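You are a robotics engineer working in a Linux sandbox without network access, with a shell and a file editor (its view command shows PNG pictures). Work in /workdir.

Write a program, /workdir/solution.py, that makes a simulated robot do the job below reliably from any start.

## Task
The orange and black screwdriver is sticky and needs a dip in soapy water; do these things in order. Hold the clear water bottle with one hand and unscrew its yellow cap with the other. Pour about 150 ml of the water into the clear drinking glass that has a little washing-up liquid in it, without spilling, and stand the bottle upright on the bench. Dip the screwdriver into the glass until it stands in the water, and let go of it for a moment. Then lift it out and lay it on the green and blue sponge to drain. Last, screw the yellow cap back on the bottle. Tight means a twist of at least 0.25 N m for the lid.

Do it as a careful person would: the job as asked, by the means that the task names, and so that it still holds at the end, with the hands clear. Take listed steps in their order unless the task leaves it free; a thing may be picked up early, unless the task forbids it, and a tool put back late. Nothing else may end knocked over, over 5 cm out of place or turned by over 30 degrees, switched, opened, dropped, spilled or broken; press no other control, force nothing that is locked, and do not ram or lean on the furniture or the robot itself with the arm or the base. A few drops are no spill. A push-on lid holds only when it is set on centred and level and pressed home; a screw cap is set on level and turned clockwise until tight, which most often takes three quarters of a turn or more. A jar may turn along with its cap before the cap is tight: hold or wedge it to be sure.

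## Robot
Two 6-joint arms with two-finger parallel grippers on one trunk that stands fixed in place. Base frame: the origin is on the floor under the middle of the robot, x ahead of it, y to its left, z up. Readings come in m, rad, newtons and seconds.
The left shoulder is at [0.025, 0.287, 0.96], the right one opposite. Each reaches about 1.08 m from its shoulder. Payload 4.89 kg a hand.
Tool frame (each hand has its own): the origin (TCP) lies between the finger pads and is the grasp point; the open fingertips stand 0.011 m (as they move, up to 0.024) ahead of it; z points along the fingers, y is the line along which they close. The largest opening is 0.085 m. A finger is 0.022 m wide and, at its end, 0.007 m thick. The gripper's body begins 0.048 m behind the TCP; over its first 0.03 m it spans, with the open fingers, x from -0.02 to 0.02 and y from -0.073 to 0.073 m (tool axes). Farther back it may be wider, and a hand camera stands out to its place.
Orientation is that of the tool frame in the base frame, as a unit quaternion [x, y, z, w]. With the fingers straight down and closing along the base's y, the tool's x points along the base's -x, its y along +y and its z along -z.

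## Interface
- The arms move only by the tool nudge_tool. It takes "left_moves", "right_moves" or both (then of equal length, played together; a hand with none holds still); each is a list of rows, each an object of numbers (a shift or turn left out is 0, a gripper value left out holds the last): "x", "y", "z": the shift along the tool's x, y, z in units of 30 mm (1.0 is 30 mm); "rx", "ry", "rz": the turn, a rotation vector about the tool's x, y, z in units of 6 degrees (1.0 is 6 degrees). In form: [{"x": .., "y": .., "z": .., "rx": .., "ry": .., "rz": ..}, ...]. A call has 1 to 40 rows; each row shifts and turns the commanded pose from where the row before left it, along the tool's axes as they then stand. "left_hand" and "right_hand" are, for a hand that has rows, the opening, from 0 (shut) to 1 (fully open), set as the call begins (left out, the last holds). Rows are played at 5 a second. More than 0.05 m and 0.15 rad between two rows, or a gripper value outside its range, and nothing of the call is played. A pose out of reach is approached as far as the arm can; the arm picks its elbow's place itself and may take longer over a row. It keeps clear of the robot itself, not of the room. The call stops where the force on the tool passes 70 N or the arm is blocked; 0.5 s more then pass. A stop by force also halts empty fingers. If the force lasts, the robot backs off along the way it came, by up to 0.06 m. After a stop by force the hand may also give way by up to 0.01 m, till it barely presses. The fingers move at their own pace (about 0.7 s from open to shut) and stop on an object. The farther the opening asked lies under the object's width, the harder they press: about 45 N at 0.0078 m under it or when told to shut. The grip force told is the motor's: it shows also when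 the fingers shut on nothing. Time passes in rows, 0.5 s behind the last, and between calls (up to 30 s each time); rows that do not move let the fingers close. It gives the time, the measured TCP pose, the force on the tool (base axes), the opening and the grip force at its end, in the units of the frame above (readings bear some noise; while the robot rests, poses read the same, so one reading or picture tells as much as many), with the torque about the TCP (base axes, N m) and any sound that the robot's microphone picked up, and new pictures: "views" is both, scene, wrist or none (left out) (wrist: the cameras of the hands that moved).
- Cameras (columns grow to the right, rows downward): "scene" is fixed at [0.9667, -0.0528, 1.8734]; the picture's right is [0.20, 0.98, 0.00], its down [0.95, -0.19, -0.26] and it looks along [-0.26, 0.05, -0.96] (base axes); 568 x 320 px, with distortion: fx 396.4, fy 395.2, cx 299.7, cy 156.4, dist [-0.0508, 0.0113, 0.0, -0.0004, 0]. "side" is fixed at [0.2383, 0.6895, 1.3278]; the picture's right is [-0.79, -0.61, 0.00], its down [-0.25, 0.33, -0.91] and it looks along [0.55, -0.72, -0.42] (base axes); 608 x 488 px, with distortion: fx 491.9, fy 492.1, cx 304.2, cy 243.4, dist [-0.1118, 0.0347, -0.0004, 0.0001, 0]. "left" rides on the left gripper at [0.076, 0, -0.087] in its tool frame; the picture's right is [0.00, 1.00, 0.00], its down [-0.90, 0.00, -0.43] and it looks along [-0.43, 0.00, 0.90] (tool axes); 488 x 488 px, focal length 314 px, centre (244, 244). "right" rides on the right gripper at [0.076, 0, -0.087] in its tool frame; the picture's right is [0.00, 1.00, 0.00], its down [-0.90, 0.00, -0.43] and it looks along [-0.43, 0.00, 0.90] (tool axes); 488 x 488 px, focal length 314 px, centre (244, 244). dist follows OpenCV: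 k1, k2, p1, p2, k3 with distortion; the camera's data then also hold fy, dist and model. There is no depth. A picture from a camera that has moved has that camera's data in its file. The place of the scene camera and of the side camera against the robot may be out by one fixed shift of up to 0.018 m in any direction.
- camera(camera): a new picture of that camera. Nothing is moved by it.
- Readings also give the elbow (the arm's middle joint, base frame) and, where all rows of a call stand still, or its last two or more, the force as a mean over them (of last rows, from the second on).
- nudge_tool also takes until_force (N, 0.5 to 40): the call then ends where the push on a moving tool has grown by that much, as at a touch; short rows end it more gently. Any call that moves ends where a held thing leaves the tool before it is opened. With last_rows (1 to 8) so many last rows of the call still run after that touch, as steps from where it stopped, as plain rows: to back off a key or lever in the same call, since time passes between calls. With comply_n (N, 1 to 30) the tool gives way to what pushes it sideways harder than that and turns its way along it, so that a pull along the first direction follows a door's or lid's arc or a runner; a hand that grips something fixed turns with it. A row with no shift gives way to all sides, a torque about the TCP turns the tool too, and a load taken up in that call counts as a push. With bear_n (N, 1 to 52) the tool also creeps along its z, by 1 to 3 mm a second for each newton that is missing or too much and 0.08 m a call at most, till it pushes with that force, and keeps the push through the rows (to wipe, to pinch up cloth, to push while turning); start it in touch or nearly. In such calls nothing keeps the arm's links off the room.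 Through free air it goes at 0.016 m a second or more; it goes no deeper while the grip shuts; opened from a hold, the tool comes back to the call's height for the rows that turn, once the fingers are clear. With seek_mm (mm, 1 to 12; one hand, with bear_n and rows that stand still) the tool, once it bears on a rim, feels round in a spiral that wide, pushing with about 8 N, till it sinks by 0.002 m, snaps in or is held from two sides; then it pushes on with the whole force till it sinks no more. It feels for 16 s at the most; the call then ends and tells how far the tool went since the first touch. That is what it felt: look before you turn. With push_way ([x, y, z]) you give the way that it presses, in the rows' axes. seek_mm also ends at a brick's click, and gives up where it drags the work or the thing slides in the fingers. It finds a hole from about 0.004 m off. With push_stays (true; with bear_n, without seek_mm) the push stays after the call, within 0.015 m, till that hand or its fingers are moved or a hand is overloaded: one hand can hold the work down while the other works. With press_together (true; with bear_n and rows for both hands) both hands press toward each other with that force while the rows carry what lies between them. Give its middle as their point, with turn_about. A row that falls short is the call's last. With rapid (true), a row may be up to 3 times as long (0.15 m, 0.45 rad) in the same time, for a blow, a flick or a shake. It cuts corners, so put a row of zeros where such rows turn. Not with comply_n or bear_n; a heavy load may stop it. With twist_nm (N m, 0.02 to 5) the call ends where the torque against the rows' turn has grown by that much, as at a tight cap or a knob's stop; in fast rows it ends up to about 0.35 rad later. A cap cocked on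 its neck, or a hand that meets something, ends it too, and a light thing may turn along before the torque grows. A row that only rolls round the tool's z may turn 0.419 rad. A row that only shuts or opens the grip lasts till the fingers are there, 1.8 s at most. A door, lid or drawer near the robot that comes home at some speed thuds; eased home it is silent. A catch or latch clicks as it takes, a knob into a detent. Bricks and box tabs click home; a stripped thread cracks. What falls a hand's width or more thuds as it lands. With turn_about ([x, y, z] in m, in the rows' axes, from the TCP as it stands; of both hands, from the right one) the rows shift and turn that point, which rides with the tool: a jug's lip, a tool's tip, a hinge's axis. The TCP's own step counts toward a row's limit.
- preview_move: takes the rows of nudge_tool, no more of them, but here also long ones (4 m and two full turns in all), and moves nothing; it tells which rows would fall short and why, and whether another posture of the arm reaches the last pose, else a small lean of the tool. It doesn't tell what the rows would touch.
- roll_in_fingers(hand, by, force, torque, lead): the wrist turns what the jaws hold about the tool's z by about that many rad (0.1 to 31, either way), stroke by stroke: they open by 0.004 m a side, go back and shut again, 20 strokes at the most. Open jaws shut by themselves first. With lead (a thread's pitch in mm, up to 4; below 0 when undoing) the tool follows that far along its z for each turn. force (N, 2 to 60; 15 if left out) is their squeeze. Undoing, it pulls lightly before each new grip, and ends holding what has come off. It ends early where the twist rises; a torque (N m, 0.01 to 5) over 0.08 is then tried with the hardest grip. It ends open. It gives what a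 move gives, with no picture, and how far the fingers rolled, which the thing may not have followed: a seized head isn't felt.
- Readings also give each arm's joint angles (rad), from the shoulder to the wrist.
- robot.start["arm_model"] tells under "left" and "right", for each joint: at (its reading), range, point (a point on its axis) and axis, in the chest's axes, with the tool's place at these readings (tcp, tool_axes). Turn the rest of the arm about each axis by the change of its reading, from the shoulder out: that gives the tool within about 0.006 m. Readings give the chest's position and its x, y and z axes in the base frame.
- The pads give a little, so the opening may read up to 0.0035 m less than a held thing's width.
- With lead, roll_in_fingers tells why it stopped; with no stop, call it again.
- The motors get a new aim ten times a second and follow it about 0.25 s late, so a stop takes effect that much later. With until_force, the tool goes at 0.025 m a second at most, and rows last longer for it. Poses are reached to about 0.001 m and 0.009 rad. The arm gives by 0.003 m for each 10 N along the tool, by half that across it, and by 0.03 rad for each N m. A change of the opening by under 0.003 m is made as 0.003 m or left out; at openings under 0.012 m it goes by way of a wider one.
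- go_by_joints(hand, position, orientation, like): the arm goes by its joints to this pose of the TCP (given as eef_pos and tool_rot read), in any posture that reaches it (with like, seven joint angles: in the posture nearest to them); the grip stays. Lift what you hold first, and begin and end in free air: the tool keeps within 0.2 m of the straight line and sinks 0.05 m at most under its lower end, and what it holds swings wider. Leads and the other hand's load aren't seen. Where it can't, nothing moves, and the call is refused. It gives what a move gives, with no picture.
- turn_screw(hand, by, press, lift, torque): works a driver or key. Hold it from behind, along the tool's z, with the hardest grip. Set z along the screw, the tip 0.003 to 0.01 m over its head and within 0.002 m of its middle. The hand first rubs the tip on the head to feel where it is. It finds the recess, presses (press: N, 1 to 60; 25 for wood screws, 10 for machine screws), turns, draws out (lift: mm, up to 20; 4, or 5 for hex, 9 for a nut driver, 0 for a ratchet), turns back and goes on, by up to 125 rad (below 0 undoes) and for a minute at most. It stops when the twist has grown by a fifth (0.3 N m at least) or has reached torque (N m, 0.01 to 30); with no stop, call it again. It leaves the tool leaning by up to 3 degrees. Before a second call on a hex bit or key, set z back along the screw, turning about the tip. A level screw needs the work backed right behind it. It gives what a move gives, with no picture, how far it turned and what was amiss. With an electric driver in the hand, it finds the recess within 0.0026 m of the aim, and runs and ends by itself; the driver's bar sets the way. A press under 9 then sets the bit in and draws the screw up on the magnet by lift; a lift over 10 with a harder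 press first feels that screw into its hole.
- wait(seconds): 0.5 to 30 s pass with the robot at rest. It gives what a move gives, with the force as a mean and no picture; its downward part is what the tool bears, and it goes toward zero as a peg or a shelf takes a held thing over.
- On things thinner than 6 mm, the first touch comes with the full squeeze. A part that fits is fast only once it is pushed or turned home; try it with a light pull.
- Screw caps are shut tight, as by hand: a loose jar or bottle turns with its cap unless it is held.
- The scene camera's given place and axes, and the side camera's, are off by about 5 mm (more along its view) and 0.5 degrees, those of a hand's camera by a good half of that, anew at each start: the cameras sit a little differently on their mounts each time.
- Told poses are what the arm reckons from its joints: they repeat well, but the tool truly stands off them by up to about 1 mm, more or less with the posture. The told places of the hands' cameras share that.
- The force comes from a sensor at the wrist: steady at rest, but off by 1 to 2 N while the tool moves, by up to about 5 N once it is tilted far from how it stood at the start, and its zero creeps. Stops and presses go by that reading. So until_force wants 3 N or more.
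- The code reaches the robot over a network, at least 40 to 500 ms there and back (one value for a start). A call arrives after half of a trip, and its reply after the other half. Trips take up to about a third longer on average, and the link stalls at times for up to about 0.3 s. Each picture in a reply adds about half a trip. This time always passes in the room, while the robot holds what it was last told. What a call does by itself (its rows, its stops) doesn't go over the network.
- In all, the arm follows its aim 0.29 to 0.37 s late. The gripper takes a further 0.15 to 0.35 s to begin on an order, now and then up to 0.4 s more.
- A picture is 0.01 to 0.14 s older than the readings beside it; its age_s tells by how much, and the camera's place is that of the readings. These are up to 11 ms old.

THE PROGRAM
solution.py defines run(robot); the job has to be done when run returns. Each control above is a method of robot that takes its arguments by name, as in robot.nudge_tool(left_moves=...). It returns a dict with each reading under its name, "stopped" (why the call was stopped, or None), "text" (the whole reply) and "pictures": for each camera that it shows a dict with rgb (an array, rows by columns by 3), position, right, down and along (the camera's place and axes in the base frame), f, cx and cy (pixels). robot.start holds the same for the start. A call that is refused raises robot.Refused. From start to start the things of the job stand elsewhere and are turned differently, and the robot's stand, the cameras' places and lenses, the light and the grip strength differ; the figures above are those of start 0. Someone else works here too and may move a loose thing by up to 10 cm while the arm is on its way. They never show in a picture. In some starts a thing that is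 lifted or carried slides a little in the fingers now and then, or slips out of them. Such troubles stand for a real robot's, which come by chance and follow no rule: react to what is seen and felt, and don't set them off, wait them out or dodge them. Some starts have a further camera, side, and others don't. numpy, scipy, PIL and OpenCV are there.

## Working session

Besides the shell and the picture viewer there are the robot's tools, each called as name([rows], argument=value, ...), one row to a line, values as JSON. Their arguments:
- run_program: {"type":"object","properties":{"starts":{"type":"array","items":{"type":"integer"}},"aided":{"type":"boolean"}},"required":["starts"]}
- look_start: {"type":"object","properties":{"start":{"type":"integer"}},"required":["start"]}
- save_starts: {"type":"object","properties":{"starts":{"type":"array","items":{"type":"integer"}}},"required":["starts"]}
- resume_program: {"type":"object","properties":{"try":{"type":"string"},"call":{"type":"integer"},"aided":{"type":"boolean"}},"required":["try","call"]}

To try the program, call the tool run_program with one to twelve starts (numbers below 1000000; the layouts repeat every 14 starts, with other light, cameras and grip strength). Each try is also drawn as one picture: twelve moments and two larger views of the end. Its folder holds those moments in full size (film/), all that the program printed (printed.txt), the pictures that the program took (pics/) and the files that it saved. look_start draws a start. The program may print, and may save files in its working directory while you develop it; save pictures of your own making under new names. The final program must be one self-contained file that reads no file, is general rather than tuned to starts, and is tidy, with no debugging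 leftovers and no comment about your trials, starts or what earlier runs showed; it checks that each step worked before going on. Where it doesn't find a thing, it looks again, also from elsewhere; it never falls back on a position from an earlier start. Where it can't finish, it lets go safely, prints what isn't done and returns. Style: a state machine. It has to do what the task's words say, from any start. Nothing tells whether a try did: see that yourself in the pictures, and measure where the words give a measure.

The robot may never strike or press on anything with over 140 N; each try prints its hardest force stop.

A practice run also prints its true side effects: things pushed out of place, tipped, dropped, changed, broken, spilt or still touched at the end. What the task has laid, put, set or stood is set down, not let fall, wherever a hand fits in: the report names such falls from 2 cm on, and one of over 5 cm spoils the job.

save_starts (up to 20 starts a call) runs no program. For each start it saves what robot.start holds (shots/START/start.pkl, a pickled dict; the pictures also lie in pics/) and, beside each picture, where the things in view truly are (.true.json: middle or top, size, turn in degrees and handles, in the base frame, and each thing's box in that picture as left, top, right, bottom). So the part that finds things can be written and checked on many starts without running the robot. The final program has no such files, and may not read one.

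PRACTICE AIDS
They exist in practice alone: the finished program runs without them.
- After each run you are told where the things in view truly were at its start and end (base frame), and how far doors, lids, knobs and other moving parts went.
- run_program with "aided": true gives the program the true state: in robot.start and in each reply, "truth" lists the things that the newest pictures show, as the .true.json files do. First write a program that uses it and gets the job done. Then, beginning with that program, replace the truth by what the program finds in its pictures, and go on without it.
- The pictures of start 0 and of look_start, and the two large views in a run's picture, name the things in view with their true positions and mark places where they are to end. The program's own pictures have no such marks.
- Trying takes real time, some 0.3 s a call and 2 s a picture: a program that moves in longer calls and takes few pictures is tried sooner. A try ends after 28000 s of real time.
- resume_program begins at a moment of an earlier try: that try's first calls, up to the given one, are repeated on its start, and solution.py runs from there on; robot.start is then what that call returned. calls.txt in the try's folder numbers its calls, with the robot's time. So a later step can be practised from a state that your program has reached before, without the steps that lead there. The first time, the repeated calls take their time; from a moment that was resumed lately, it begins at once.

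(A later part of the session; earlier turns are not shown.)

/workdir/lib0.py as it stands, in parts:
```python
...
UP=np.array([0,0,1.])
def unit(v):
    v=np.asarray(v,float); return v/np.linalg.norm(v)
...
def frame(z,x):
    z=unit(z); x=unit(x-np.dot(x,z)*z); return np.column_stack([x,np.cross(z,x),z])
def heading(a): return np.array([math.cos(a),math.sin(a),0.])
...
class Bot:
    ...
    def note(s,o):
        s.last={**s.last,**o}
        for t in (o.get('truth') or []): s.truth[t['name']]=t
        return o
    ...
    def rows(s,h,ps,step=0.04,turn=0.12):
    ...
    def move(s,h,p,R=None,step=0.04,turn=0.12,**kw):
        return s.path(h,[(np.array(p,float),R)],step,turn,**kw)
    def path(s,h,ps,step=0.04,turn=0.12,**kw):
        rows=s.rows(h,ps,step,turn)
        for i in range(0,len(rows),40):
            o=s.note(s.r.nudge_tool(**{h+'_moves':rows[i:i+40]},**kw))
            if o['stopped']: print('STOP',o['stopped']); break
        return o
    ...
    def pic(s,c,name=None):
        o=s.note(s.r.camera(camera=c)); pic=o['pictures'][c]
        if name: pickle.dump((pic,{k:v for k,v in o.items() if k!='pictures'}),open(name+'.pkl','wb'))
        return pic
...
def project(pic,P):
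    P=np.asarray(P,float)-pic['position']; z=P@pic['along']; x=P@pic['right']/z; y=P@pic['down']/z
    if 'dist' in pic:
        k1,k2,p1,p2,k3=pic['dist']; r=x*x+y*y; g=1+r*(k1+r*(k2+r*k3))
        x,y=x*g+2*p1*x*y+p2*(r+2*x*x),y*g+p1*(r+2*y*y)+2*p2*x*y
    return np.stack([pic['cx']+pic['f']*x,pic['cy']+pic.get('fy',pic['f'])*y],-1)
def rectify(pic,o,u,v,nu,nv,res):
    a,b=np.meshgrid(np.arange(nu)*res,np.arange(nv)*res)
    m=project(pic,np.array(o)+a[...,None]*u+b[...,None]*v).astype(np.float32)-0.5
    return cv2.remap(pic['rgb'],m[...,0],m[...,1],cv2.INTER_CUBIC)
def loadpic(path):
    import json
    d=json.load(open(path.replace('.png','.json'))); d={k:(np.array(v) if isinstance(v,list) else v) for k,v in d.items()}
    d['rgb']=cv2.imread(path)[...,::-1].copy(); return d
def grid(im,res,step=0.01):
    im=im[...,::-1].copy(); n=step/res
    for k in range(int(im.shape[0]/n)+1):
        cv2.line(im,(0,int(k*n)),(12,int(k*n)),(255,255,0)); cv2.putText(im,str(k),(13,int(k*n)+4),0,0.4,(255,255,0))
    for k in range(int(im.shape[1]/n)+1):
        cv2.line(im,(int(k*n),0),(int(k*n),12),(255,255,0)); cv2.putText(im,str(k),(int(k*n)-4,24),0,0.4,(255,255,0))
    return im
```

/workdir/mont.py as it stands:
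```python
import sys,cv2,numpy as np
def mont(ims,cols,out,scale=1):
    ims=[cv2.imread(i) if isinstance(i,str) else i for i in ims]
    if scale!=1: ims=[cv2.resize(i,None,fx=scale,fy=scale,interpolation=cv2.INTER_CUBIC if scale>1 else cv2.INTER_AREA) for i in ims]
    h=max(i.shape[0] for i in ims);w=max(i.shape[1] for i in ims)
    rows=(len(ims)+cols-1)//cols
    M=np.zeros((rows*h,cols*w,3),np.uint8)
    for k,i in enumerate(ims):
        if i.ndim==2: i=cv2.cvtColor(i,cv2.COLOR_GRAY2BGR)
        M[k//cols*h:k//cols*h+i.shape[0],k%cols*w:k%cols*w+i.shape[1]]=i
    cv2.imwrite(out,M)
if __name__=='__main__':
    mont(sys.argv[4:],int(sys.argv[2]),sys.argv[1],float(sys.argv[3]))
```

resume_program(try="004_start9", call=54)

```text
start 9: the program crashed; ended at 195 s after 43 calls; force stops 0; side effects: water is still touched; water/cap is still touched; picture: runs/006_start9/film.png
truly, at the start (base frame, m): water bottle middle [0.779, 0.077, 0.856], turned -174.0 degrees; drinking glass middle [0.79, -0.205, 0.805], turned -164.0 degrees; repair bench top top [0.96, -0.07, 0.75], turned 0.0 degrees; cross screwdriver middle [0.68, -0.339, 0.765], turned -9.0 degrees; sponge middle [0.79, 0.298, 0.766]; lid middle [0.779, 0.077, 0.96], turned -174.0 degrees
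truly, at the end (base frame, m): water bottle middle [0.68, -0.001, 0.886], turned -175.0 degrees; drinking glass middle [0.79, -0.205, 0.805], turned -164.0 degrees; repair bench top top [0.96, -0.07, 0.75], turned 0.0 degrees; cross screwdriver middle [0.68, -0.339, 0.765], turned -9.0 degrees; sponge middle [0.79, 0.298, 0.766]; lid middle [0.738, -0.26, 0.886], turned -4.0 degrees; red return plug middle [0.936, -0.28, 0.757], turned -90.0 degrees; solid state drive middle [0.896, -0.1, 0.804], turned -90.0 degrees; red sending plug middle [0.936, -0.205, 0.757], turned -90.0 degrees; blue sending plug middle [0.936, -0.345, 0.757], turned -90.0 degrees; rechargeable battery middle [0.912, 0.045, 0.76], turned -88.0 degrees; rechargeable battery middle [0.911, 0.075, 0.76], turned -88.0 degrees; solid state drive middle [0.931, -0.1, 0.804], turned -90.0 degrees; battery tray middle [0.91, 0.09, 0.754], turned -88.0 degrees; rechargeable battery middle [0.91, 0.105, 0.76], turned -88.0 degrees; blue return plug middle [0.936, -0.42, 0.757], turned -90.0 degrees
[0.415, 0.62, 0.0, 1.077, 1.702, 1.574, -2.641]
t: 121.3
right_eef_pos: [0.6294, -0.2945, 1.0698]
right_tool_rot: [0.999, -0.047, 0.004, 0.002]
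right_wrist_force: [-0.4, 0.4, -0.3]
right_ft_torque: [-0.05, -0.05, 0.01]
right_grip_width: 0.0316
right_finger_force: 45.6
right_joint angles: [-0.012, 0.188, 0.0, 1.553, 1.751, 1.574, -3.061]
right_elbow: [0.1391, -0.4141, 1.3779]
right hand out of reach, approached as far as the arm can: row 10 (row 10: joint 6 at its end (1 is at the shoulder); short by 0.017 m and 0.017 rad)
right joints allow a turn about the tool's z of: [6.109, 0.0]
chest position: [-0.0, -0.0001, 0.9599]
chest axes: [[1.0, -0.0001, 0.0], [0.0001, 1.0, 0.0], [0.0, 0.0, 1.0]]
72 137.8 72.00448363593846
75 144.3 74.93695879253767
78 150.8 78.04988219679605
80 157.0 79.90170429069471
82 163.1 81.79156071103738
84 169.3 84.3899878390511
86 175.5 85.80166521061206
87 181.7 87.04973368725797
Traceback (most recent call last):
  File "solution.py", line 37, in run
    b.pic('right'); print(b.truth['drinking glass'],b.truth['water bottle'])
                          ~~~~~~~^^^^^^^^^^^^^^^^^^
KeyError: 'drinking glass'
```

```bash
cd /workdir; python3 - <<'E'
import glob,cv2
from mont import mont
fs=sorted(f for f in glob.glob('runs/006_start9/pics/*_right.png') if int(f.split('/')[-1][:3])>54)
print([f[-13:-10] for f in fs])
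ims=[cv2.imread(f)[60:300,140:380] for f in fs]
mont([ims[i] for i in (0,1,7,9,10,11,12,13,14,15,16,17,19)]+[cv2.resize(cv2.imread(fs[17]),(240,240))],7,'v/a.png',1.15)
E
```

```text
['077', '081', '083', '086', '088', '090', '093', '095', '097', '100', '102', '104', '106', '109', '111', '113', '115', '118', '120', '123']
```

View /workdir/v/a.png

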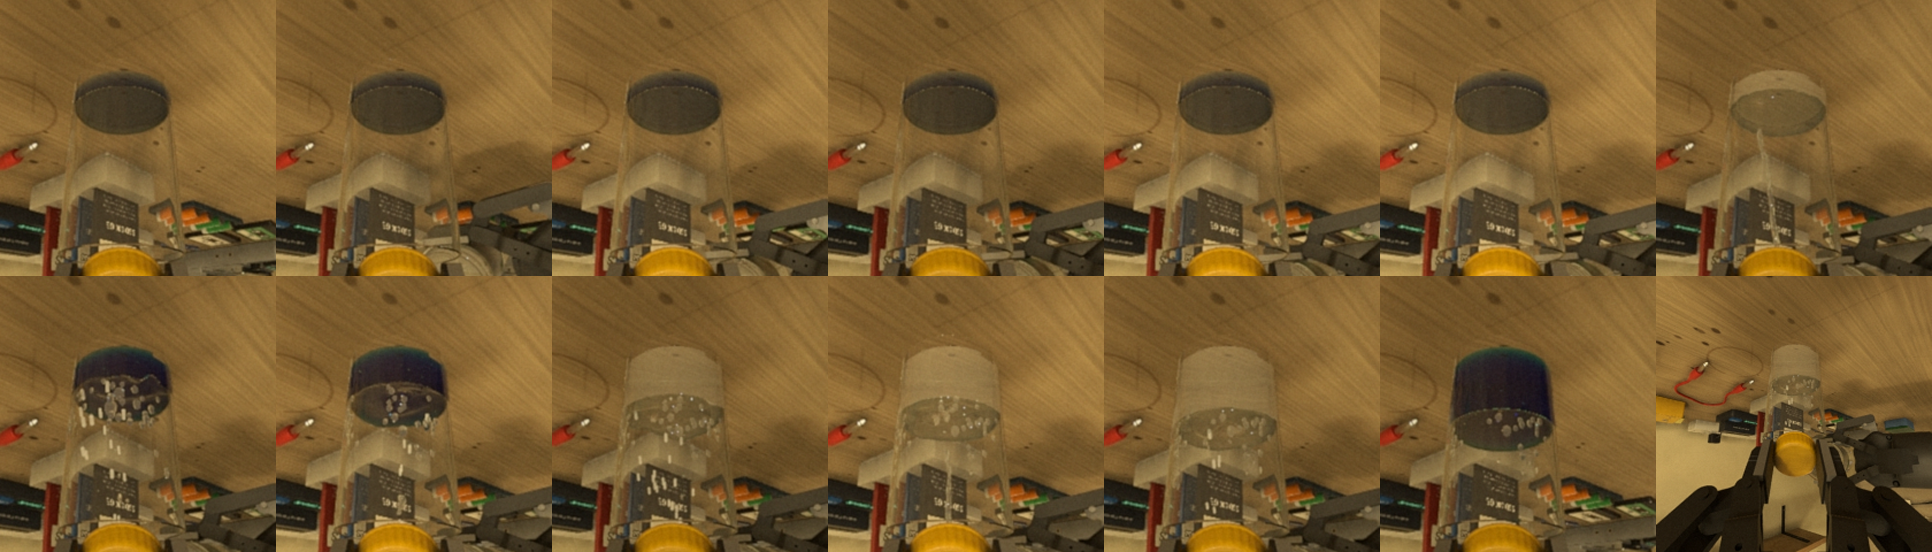

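```bash
cd /workdir; ls -l --time-style=full-iso runs/006_start9/solution.py runs/006_start9/calls.txt runs/006_start9/film.png solution.py runs/006_start9/pics/077_right.png runs/006_start9/pics/123_right.png runs/003_start9/*.pkl runs/003_start9/solution.py | awk '{print $7,$9}'; python3 - <<'E'
from lib0 import *
from mont import mont
r=0.00025; G=np.array([0.79,-0.205,0.75]); out=[]
for n in ('077','123'):
    p=loadpic(f'runs/006_start9/pics/{n}_right.png'); a=G-p['position']; a[2]=0; a=unit(a); u=np.cross(a,UP)
    out.append(grid(rectify(p,G+0.12*UP-0.05*u,u,-UP,400,640,r),r)); print(p['position']-G)
p=loadpic('runs/003_start9/pics/032_side.png'); a=G-p['position']; a[2]=0; a=unit(a); u=np.cross(a,UP)
out.append(grid(rectify(p,G+0.12*UP-0.05*u,u,-UP,400,640,r),r)); print(p['position']-G)
cv2.imwrite('v/a.png',np.hstack(out))
E
```

```text
23:48:24.534442021 runs/003_start9/b0.pkl
23:48:27.202478299 runs/003_start9/b1.pkl
23:48:29.675106098 runs/003_start9/b2.pkl
23:48:33.230339481 runs/003_start9/b3.pkl
23:48:47.393197181 runs/003_start9/b4.pkl
23:48:03.658192551 runs/003_start9/glass_obl.pkl
23:48:06.987767501 runs/003_start9/glass_top.pkl
23:48:00.229472377 runs/003_start9/sd_top.pkl
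23:47:55.649224041 runs/003_start9/solution.py
23:48:13.705796906 runs/003_start9/sponge_top.pkl
00:00:00.000000000 runs/006_start9/calls.txt
00:00:00.000000000 runs/006_start9/film.png
00:00:00.000000000 runs/006_start9/pics/077_right.png
00:00:00.000000000 runs/006_start9/pics/123_right.png
00:20:05.360217816 runs/006_start9/solution.py
00:19:47.368463898 solution.py
[-0.1409 -0.1495  0.1494]
[-0.1409 -0.1495  0.1495]
[ 0.2806 -0.5302  0.5216]
```

View /workdir/v/a.png

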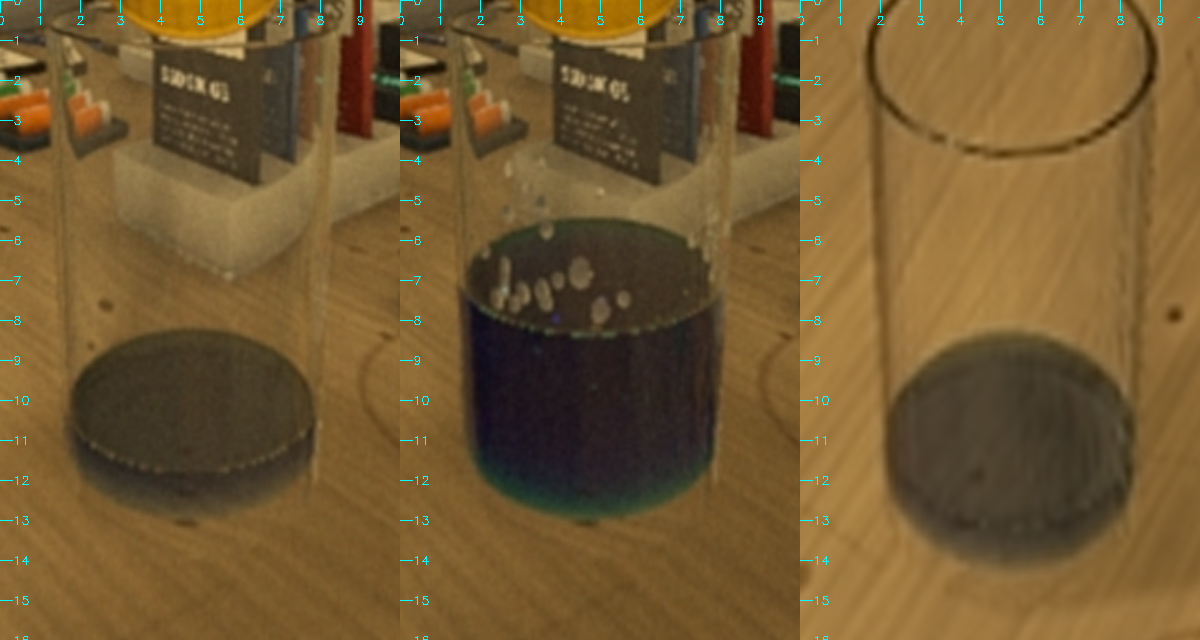

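```bash
cd /workdir; cat > solution.py <<'E'
import sys,os; sys.path.insert(0,'/workdir')
from lib0 import *
def run(robot):
    b=Bot(robot); D=frame(-UP,np.array([-1.,0,0]))
    L=b.rows('left',[(np.array([0.68,0.36,1.18]),D)]);R=b.rows('right',[(np.array([0.68,-0.38,1.18]),D)])
    n=max(len(L),len(R)); L+=[{'x':0}]*(n-len(L)); R+=[{'x':0}]*(n-len(R))
    b.note(robot.nudge_tool(left_moves=L,right_moves=R))
    ps=[b.pic('left'),b.pic('right')]
    b.move('right',[0.68,-0.02,1.18]); ps.append(b.pic('right'))
    pickle.dump((robot.start,ps),open('survey.pkl','wb'))
E
```

```text
(no output)
```

run_program(starts=[0,1,4,5,6,8,11,13], aided=true)

```text
start 0: the program ran to its end; ended at 6 s after 5 calls; force stops 0; side effects: none; picture: runs/007_start0/film.png
truly, at the start (base frame, m): water bottle middle [0.816, 0.039, 0.856], turned 134.0 degrees; drinking glass middle [0.871, -0.215, 0.805], turned -4.0 degrees; repair bench top top [1.01, -0.07, 0.75], turned 0.0 degrees; cross screwdriver middle [0.737, -0.384, 0.765], turned 3.0 degrees; sponge middle [0.849, 0.367, 0.766]; lid middle [0.816, 0.039, 0.96], turned 134.0 degrees
truly, at the end (base frame, m): water bottle middle [0.816, 0.039, 0.856], turned 134.0 degrees; drinking glass middle [0.871, -0.215, 0.805], turned -4.0 degrees; repair bench top top [1.01, -0.07, 0.75], turned 0.0 degrees; cross screwdriver middle [0.737, -0.384, 0.765], turned 3.0 degrees; sponge middle [0.849, 0.367, 0.766]; lid middle [0.816, 0.039, 0.96], turned 134.0 degrees

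start 1: the program ran to its end; ended at 6 s after 5 calls; force stops 0; side effects: none; picture: runs/007_start1/film.png
truly, at the start (base frame, m): water bottle middle [0.719, 0.374, 0.856], turned -88.0 degrees; drinking glass middle [0.722, 0.049, 0.805], turned 94.0 degrees; repair bench top top [0.96, 0.03, 0.75], turned 0.0 degrees; cross screwdriver middle [0.733, -0.352, 0.765], turned -94.0 degrees; sponge middle [0.614, 0.402, 0.766]; lid middle [0.719, 0.374, 0.96], turned -88.0 degrees; tape rewind key middle [0.907, 0.478, 0.794], slid to -0.0 (shut 0.0, open 0.004); tape play key middle [0.905, 0.512, 0.794], slid to -0.0 (shut 0.0, open 0.004); tape stop key middle [0.909, 0.444, 0.794], slid to -0.0 (shut 0.0, open 0.004); tape record key middle [0.903, 0.545, 0.794], slid to -0.0 (shut 0.0, open 0.004); tape volume knob middle [0.942, 0.441, 0.796], turned to 0.0 degrees (shut 0.0, open 270.0); cassette middle [0.88, 0.33, 0.754], turned -94.0 degrees; tape recorder lid middle [0.994, 0.499, 0.804], turned to -0.0 degrees (shut 0.0, open 100.0)
truly, at the end (base frame, m): water bottle middle [0.719, 0.374, 0.856], turned -88.0 degrees; drinking glass middle [0.722, 0.049, 0.805], turned 94.0 degrees; repair bench top top [0.96, 0.03, 0.75], turned 0.0 degrees; cross screwdriver middle [0.733, -0.352, 0.765], turned -94.0 degrees; sponge middle [0.614, 0.402, 0.766]; lid middle [0.719, 0.374, 0.96], turned -88.0 degrees; solid state drive middle [0.896, 0.0, 0.804], turned -90.0 degrees
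truly, parts that move: tape rewind key slides from 0 (shut) to 4 (open) mm: -0 at the start, -0 to -0 on the way, -0 at the end; tape play key slides from 0 (shut) to 4 (open) mm: -0 at the start, -0 to -0 on the way, -0 at the end; tape stop key slides from 0 (shut) to 4 (open) mm: -0 at the start, -0 to -0 on the way, -0 at the end; tape record key slides from 0 (shut) to 4 (open) mm: -0 at the start, -0 to -0 on the way, -0 at the end; tape volume knob turns from 0 (shut) to 270 (open) degrees: 0 at the start, 0 to 0 on the way, 0 at the end; tape recorder lid turns from 0 (shut) to 100 (open) degrees: -0 at the start, -0 to -0 on the way, -0 at the end

start 4: the program ran to its end; ended at 8 s after 5 calls; force stops 0; side effects: none; picture: runs/007_start4/film.png
truly, at the start (base frame, m): water bottle middle [0.613, -0.12, 0.856], turned -134.0 degrees; drinking glass middle [0.801, -0.139, 0.805], turned 172.0 degrees; repair bench top top [0.96, -0.07, 0.75], turned 0.0 degrees; cross screwdriver middle [0.847, -0.401, 0.765], turned -92.0 degrees; sponge middle [0.755, 0.381, 0.766]; lid middle [0.613, -0.12, 0.96], turned -134.0 degrees
truly, at the end (base frame, m): water bottle middle [0.613, -0.12, 0.856], turned -134.0 degrees; drinking glass middle [0.801, -0.139, 0.805], turned 172.0 degrees; repair bench top top [0.96, -0.07, 0.75], turned 0.0 degrees; cross screwdriver middle [0.847, -0.401, 0.765], turned -92.0 degrees; sponge middle [0.755, 0.381, 0.766]; lid middle [0.613, -0.12, 0.96], turned -134.0 degrees; solid state drive middle [0.896, -0.1, 0.804], turned -90.0 degrees; tape rewind key middle [0.907, 0.378, 0.794], slid to -0.0 (shut 0.0, open 0.004); tape stop key middle [0.909, 0.344, 0.794], slid to -0.0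 (shut 0.0, open 0.004)
truly, parts that move: tape rewind key slides from 0 (shut) to 4 (open) mm: -0 at the start, -0 to -0 on the way, -0 at the end; tape stop key slides from 0 (shut) to 4 (open) mm: -0 at the start, -0 to -0 on the way, -0 at the end

start 5: the program ran to its end; ended at 6 s after 5 calls; force stops 0; side effects: none; picture: runs/007_start5/film.png
truly, at the start (base frame, m): water bottle middle [0.824, 0.109, 0.856], turned 145.0 degrees; drinking glass middle [0.881, -0.206, 0.805], turned 40.0 degrees; repair bench top top [1.01, -0.07, 0.75], turned 0.0 degrees; cross screwdriver middle [0.782, -0.572, 0.765], turned 157.0 degrees; sponge middle [0.772, 0.256, 0.766]; lid middle [0.824, 0.109, 0.96], turned 145.0 degrees
truly, at the end (base frame, m): water bottle middle [0.824, 0.109, 0.856], turned 145.0 degrees; drinking glass middle [0.881, -0.206, 0.805], turned 40.0 degrees; repair bench top top [1.01, -0.07, 0.75], turned 0.0 degrees; cross screwdriver middle [0.782, -0.572, 0.765], turned 157.0 degrees; sponge middle [0.772, 0.256, 0.766]; lid middle [0.824, 0.109, 0.96], turned 145.0 degrees

start 6: the program ran to its end; ended at 7 s after 5 calls; force stops 0; side effects: none; picture: runs/007_start6/film.png
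truly, at the start (base frame, m): water bottle middle [0.606, 0.185, 0.856], turned 91.0 degrees; drinking glass middle [0.756, -0.038, 0.805], turned -110.0 degrees; repair bench top top [0.96, -0.02, 0.75], turned 0.0 degrees; cross screwdriver middle [0.66, -0.378, 0.765], turned 152.0 degrees; sponge middle [0.77, 0.517, 0.766]; lid middle [0.606, 0.185, 0.96], turned 91.0 degrees
truly, at the end (base frame, m): water bottle middle [0.606, 0.185, 0.856], turned 91.0 degrees; drinking glass middle [0.756, -0.038, 0.805], turned -110.0 degrees; repair bench top top [0.96, -0.02, 0.75], turned 0.0 degrees; cross screwdriver middle [0.66, -0.378, 0.765], turned 152.0 degrees; sponge middle [0.77, 0.517, 0.766]; lid middle [0.606, 0.185, 0.96], turned 91.0 degrees; solid state drive middle [0.896, -0.05, 0.804], turned -90.0 degrees

start 8: the program ran to its end; ended at 8 s after 5 calls; force stops 0; side effects: none; picture: runs/007_start8/film.png
truly, at the start (base frame, m): water bottle middle [0.717, 0.088, 0.856], turned 33.0 degrees; drinking glass middle [0.797, -0.182, 0.805], turned -22.0 degrees; repair bench top top [0.96, -0.02, 0.75], turned 0.0 degrees; cross screwdriver middle [0.753, -0.076, 0.765], turned 168.0 degrees; sponge middle [0.801, 0.425, 0.766]; lid middle [0.717, 0.088, 0.96], turned 33.0 degrees
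truly, at the end (base frame, m): water bottle middle [0.717, 0.088, 0.856], turned 33.0 degrees; drinking glass middle [0.797, -0.182, 0.805], turned -22.0 degrees; repair bench top top [0.96, -0.02, 0.75], turned 0.0 degrees; cross screwdriver middle [0.753, -0.076, 0.765], turned 168.0 degrees; sponge middle [0.801, 0.425, 0.766]; lid middle [0.717, 0.088, 0.96], turned 33.0 degrees; solid state drive middle [0.896, -0.05, 0.804], turned -90.0 degrees; tape stop key middle [0.909, 0.394, 0.794], slid to -0.0 (shut 0.0, open 0.004)
truly, parts that move: tape stop key slides from 0 (shut) to 4 (open) mm: -0 at the start, -0 to -0 on the way, -0 at the end

start 11: the program ran to its end; ended at 5 s after 5 calls; force stops 0; side effects: none; picture: runs/007_start11/film.png
truly, at the start (base frame, m): water bottle middle [0.714, 0.102, 0.856], turned -109.0 degrees; drinking glass middle [0.851, -0.066, 0.805], turned -5.0 degrees; repair bench top top [1.01, -0.02, 0.75], turned 0.0 degrees; cross screwdriver middle [0.857, -0.336, 0.765], turned -139.0 degrees; sponge middle [0.701, 0.351, 0.766]; lid middle [0.714, 0.102, 0.96], turned -110.0 degrees
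truly, at the end (base frame, m): water bottle middle [0.714, 0.102, 0.856], turned -109.0 degrees; drinking glass middle [0.851, -0.066, 0.805], turned -5.0 degrees; repair bench top top [1.01, -0.02, 0.75], turned 0.0 degrees; cross screwdriver middle [0.857, -0.336, 0.765], turned -139.0 degrees; sponge middle [0.701, 0.351, 0.766]; lid middle [0.714, 0.102, 0.96], turned -110.0 degrees

start 13: the program ran to its end; ended at 6 s after 5 calls; force stops 0; side effects: none; picture: runs/007_start13/film.png
truly, at the start (base frame, m): water bottle middle [0.622, 0.032, 0.856], turned -122.0 degrees; drinking glass middle [0.691, -0.252, 0.805], turned 20.0 degrees; repair bench top top [0.96, -0.07, 0.75], turned 0.0 degrees; cross screwdriver middle [0.722, -0.431, 0.765], turned 106.0 degrees; sponge middle [0.636, 0.387, 0.766]; lid middle [0.622, 0.032, 0.96], turned -122.0 degrees
truly, at the end (base frame, m): water bottle middle [0.622, 0.032, 0.856], turned -122.0 degrees; drinking glass middle [0.691, -0.252, 0.805], turned 20.0 degrees; repair bench top top [0.96, -0.07, 0.75], turned 0.0 degrees; cross screwdriver middle [0.722, -0.431, 0.765], turned 106.0 degrees; sponge middle [0.636, 0.387, 0.766]; lid middle [0.622, 0.032, 0.96], turned -122.0 degrees; solid state drive middle [0.896, -0.1, 0.804], turned -90.0 degrees; tape rewind key middle [0.907, 0.378, 0.794], slid to -0.0 (shut 0.0, open 0.004); tape stop key middle [0.909, 0.344, 0.794], slid to -0.0 (shut 0.0, open 0.004); tape play key middle [0.905, 0.412, 0.794], slid to -0.0 (shut 0.0, open 0.004)
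truly, parts that move: tape rewind key slides from 0 (shut) to 4 (open) mm: -0 at the start, -0 to -0 on the way, -0 at the end; tape stop key slides from 0 (shut) to 4 (open) mm: -0 at the start, -0 to -0 on the way, -0 at the end; tape play key slides from 0 (shut) to 4 (open) mm: -0 at the start, -0 to -0 on the way, -0 at the end
```

```bash
cd /workdir; ls -l --time-style=full-iso runs/*/survey.pkl | awk '{print $7,$9}'
```

```text
00:34:00.278308821 runs/007_start0/survey.pkl
00:34:25.854309899 runs/007_start1/survey.pkl
00:33:57.286308694 runs/007_start11/survey.pkl
00:34:25.166309870 runs/007_start13/survey.pkl
00:34:26.544891243 runs/007_start4/survey.pkl
00:34:22.878309774 runs/007_start5/survey.pkl
00:33:59.510308788 runs/007_start6/survey.pkl
00:33:59.290967480 runs/007_start8/survey.pkl
```

```bash
cd /workdir; cat > t_ortho.py <<'E'
from lib0 import *
from mont import mont
import glob
out=[]
for st in (0,4,8,11):
    start,ps=pickle.load(open(f'runs/007_start{st}/survey.pkl','rb'))
    row=[]
    for p in (ps[1],ps[2],ps[0],start['pictures']['scene']):
        y0=(p['position'][1]-0.33) if p['f']==313.5 else -0.45
        o=rectify(p,[0.5,y0,0.75],np.array([0,1,0]),np.array([1,0,0]),440,340,0.0015).astype(np.float32)
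        ref=np.median(o[100:220,60:380].reshape(-1,3),0); print(st,ref,end=' | ')
        row.append(np.clip(o/ref*128,0,255).astype(np.uint8)[...,::-1])
    print(); out+=row
mont(out,4,'v/a.png')
E
python3 t_ortho.py
```

```text
0 [169. 131.  71.] | 0 [160. 123.  66.] | 0 [118.  90.  48.] | 0 [169. 124.  64.] | 
4 [142. 109.  57.] | 4 [123.  93.  49.] | 4 [145. 106.  53.] | 4 [137. 102.  53.] | 
8 [144. 119.  66.] | 8 [121.  99.  53.] | 8 [149. 117.  65.] | 8 [160. 130.  71.] | 
11 [206. 155.  82.] | 11 [192. 144.  75.] | 11 [155. 116.  61.] | 11 [164. 137.  79.] | 
```

View /workdir/v/a.png

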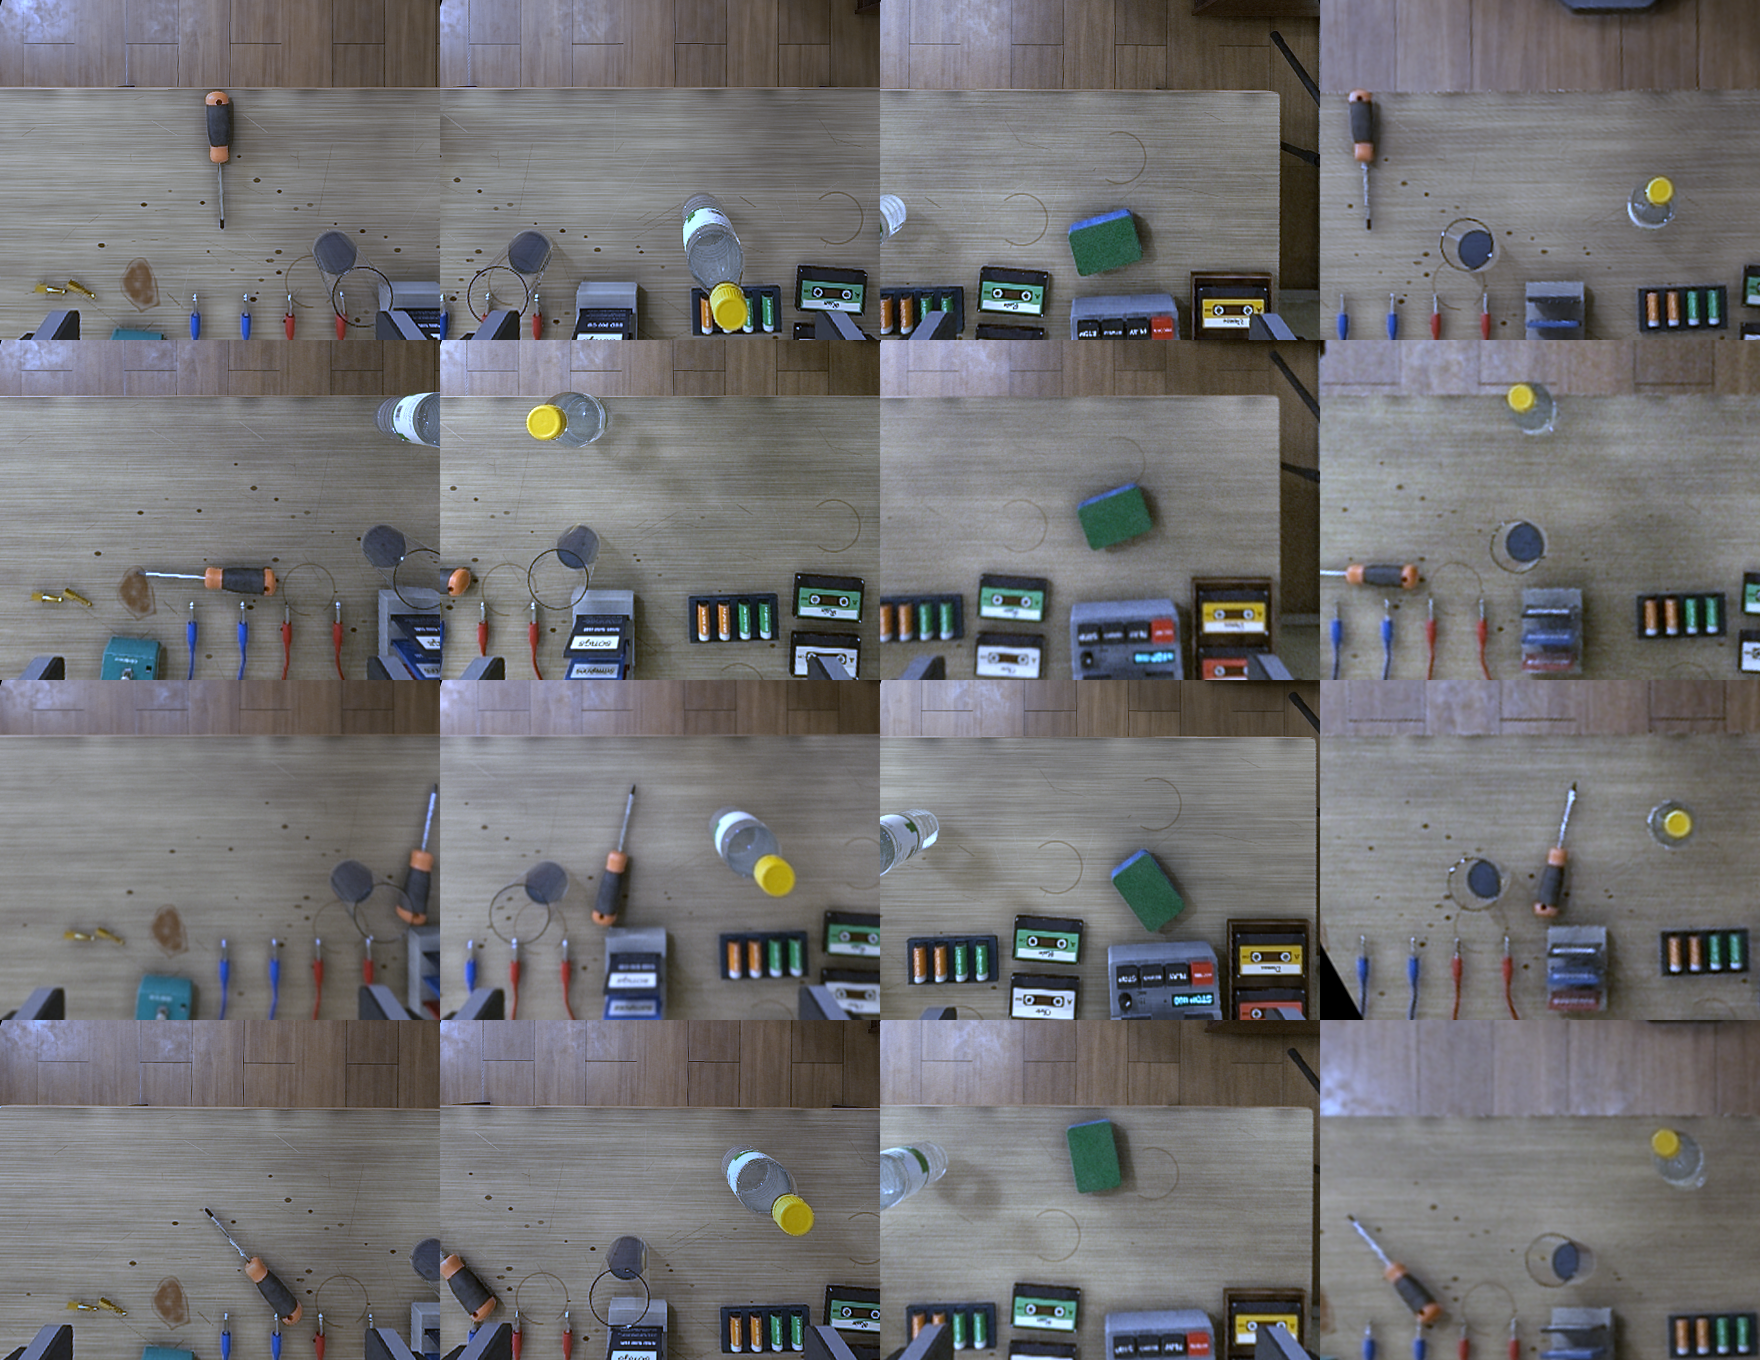

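```bash
cd /workdir; cat > t_col.py <<'E'
from lib0 import *
import glob,json,collections
def truth(st):
    T={}
    for f in glob.glob(f'shots/{st}/pics/*.true.json'):
        for t in json.load(open(f))['things']: T[t['name']]=t
    T.setdefault('repair bench top',{'top':[0.96,-0.07,0.75]})
    return T
if __name__=='__main__':
  S=collections.defaultdict(list); refs=[]
  for st in range(20):
    T=truth(st); s=pickle.load(open(f'shots/{st}/start.pkl','rb')); ps=[s['pictures']['scene']]
    for f in glob.glob(f'runs/007_start{st}/survey.pkl'): ps+=pickle.load(open(f,'rb'))[1]
    e=T['repair bench top']['top'][0]-0.375
    for p in ps:
        L=np.log(cv2.GaussianBlur(p['rgb'].astype(np.float32),(0,0),0.8)+6); F=np.dstack([L[...,0]-L[...,1],L[...,2]-L[...,1],L[...,1]])
        def samp(P):
            uv=(project(p,P)-0.5).round().astype(int); h,w=F.shape[:2]
            ok=(uv[:,0]>=0)&(uv[:,0]<w)&(uv[:,1]>=0)&(uv[:,1]<(h if w>500 else 290)); return F[uv[ok,1],uv[ok,0]]
        rng=np.random.default_rng(0)
        B=samp(np.c_[rng.uniform(e+0.02,e+0.24,3000),rng.uniform(-0.6,0.55,3000),np.full(3000,0.75)]); ref=np.median(B,0); refs.append(ref)
        S['bench'].append(B-ref)
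        S['floor'].append(samp(np.c_[rng.uniform(e-0.06,e-0.02,500),rng.uniform(-0.6,0.55,500),np.full(500,0.75)])-ref)
        disc=lambda c,r:np.array(c)+np.c_[rng.uniform(-r,r,(50,2)),np.zeros(50)]
        sd=T['cross screwdriver']; d=heading(math.radians(sd['yaw'])); c=np.array(sd['centre'])
        for k,P in dict(cap=disc(np.array(T['lid']['centre'])+[0,0,0.006],0.005),sponge=disc(np.array(T['sponge']['centre'])+[0,0,0.016],0.015),orange=disc(c-0.007*d,0.003),black=disc(c-0.05*d,0.005),soap=disc(np.array(T['drinking glass']['centre'])-[0,0,0.038],0.012)).items():
            S[k].append(samp(P)-ref)
  print('ref',np.percentile(refs,[0,50,100],axis=0).T)
  for k,v in S.items():
    v=np.vstack(v); print(k,*[np.percentile(v[:,i],[3,15,50,85,97]).round(2) for i in range(3)])
E
python3 t_col.py
```

```text
ref [[ 0.1769  0.2487  0.3073]
 [-0.6283 -0.5879 -0.5351]
 [ 4.5398  4.8     5.0221]]
bench [-0.18 -0.02  0.    0.02  0.04] [-0.11 -0.03  0.    0.02  0.12] [-0.48 -0.18  0.    0.18  0.29]
floor [-0.03  0.01  0.08  0.13  0.16] [-0.2  -0.12  0.01  0.12  0.18] [-0.93 -0.61 -0.16  0.14  0.29]
cap [-0.05  0.01  0.07  0.09  0.1 ] [-2.18 -1.62 -0.84 -0.19  0.04] [-0.45 -0.13  0.19  0.38  0.5 ]
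sponge [-0.7  -0.68 -0.65 -0.59 -0.5 ] [-0.26 -0.23 -0.19 -0.15 -0.09] [-0.65 -0.59 -0.48 -0.42 -0.37]
orange [-0.01  0.1   0.24  0.35  0.38] [-0.29 -0.21 -0.09  0.    0.08] [-0.65 -0.25  0.05  0.22  0.33]
black [-0.12 -0.1  -0.08 -0.02  0.16] [-0.07  0.05  0.18  0.23  0.25] [-1.12 -0.86 -0.62 -0.35  0.19]
soap [-0.2  -0.19 -0.11 -0.04  0.01] [0.04 0.16 0.27 0.36 0.37] [-0.72 -0.65 -0.55 -0.41 -0.01]
```

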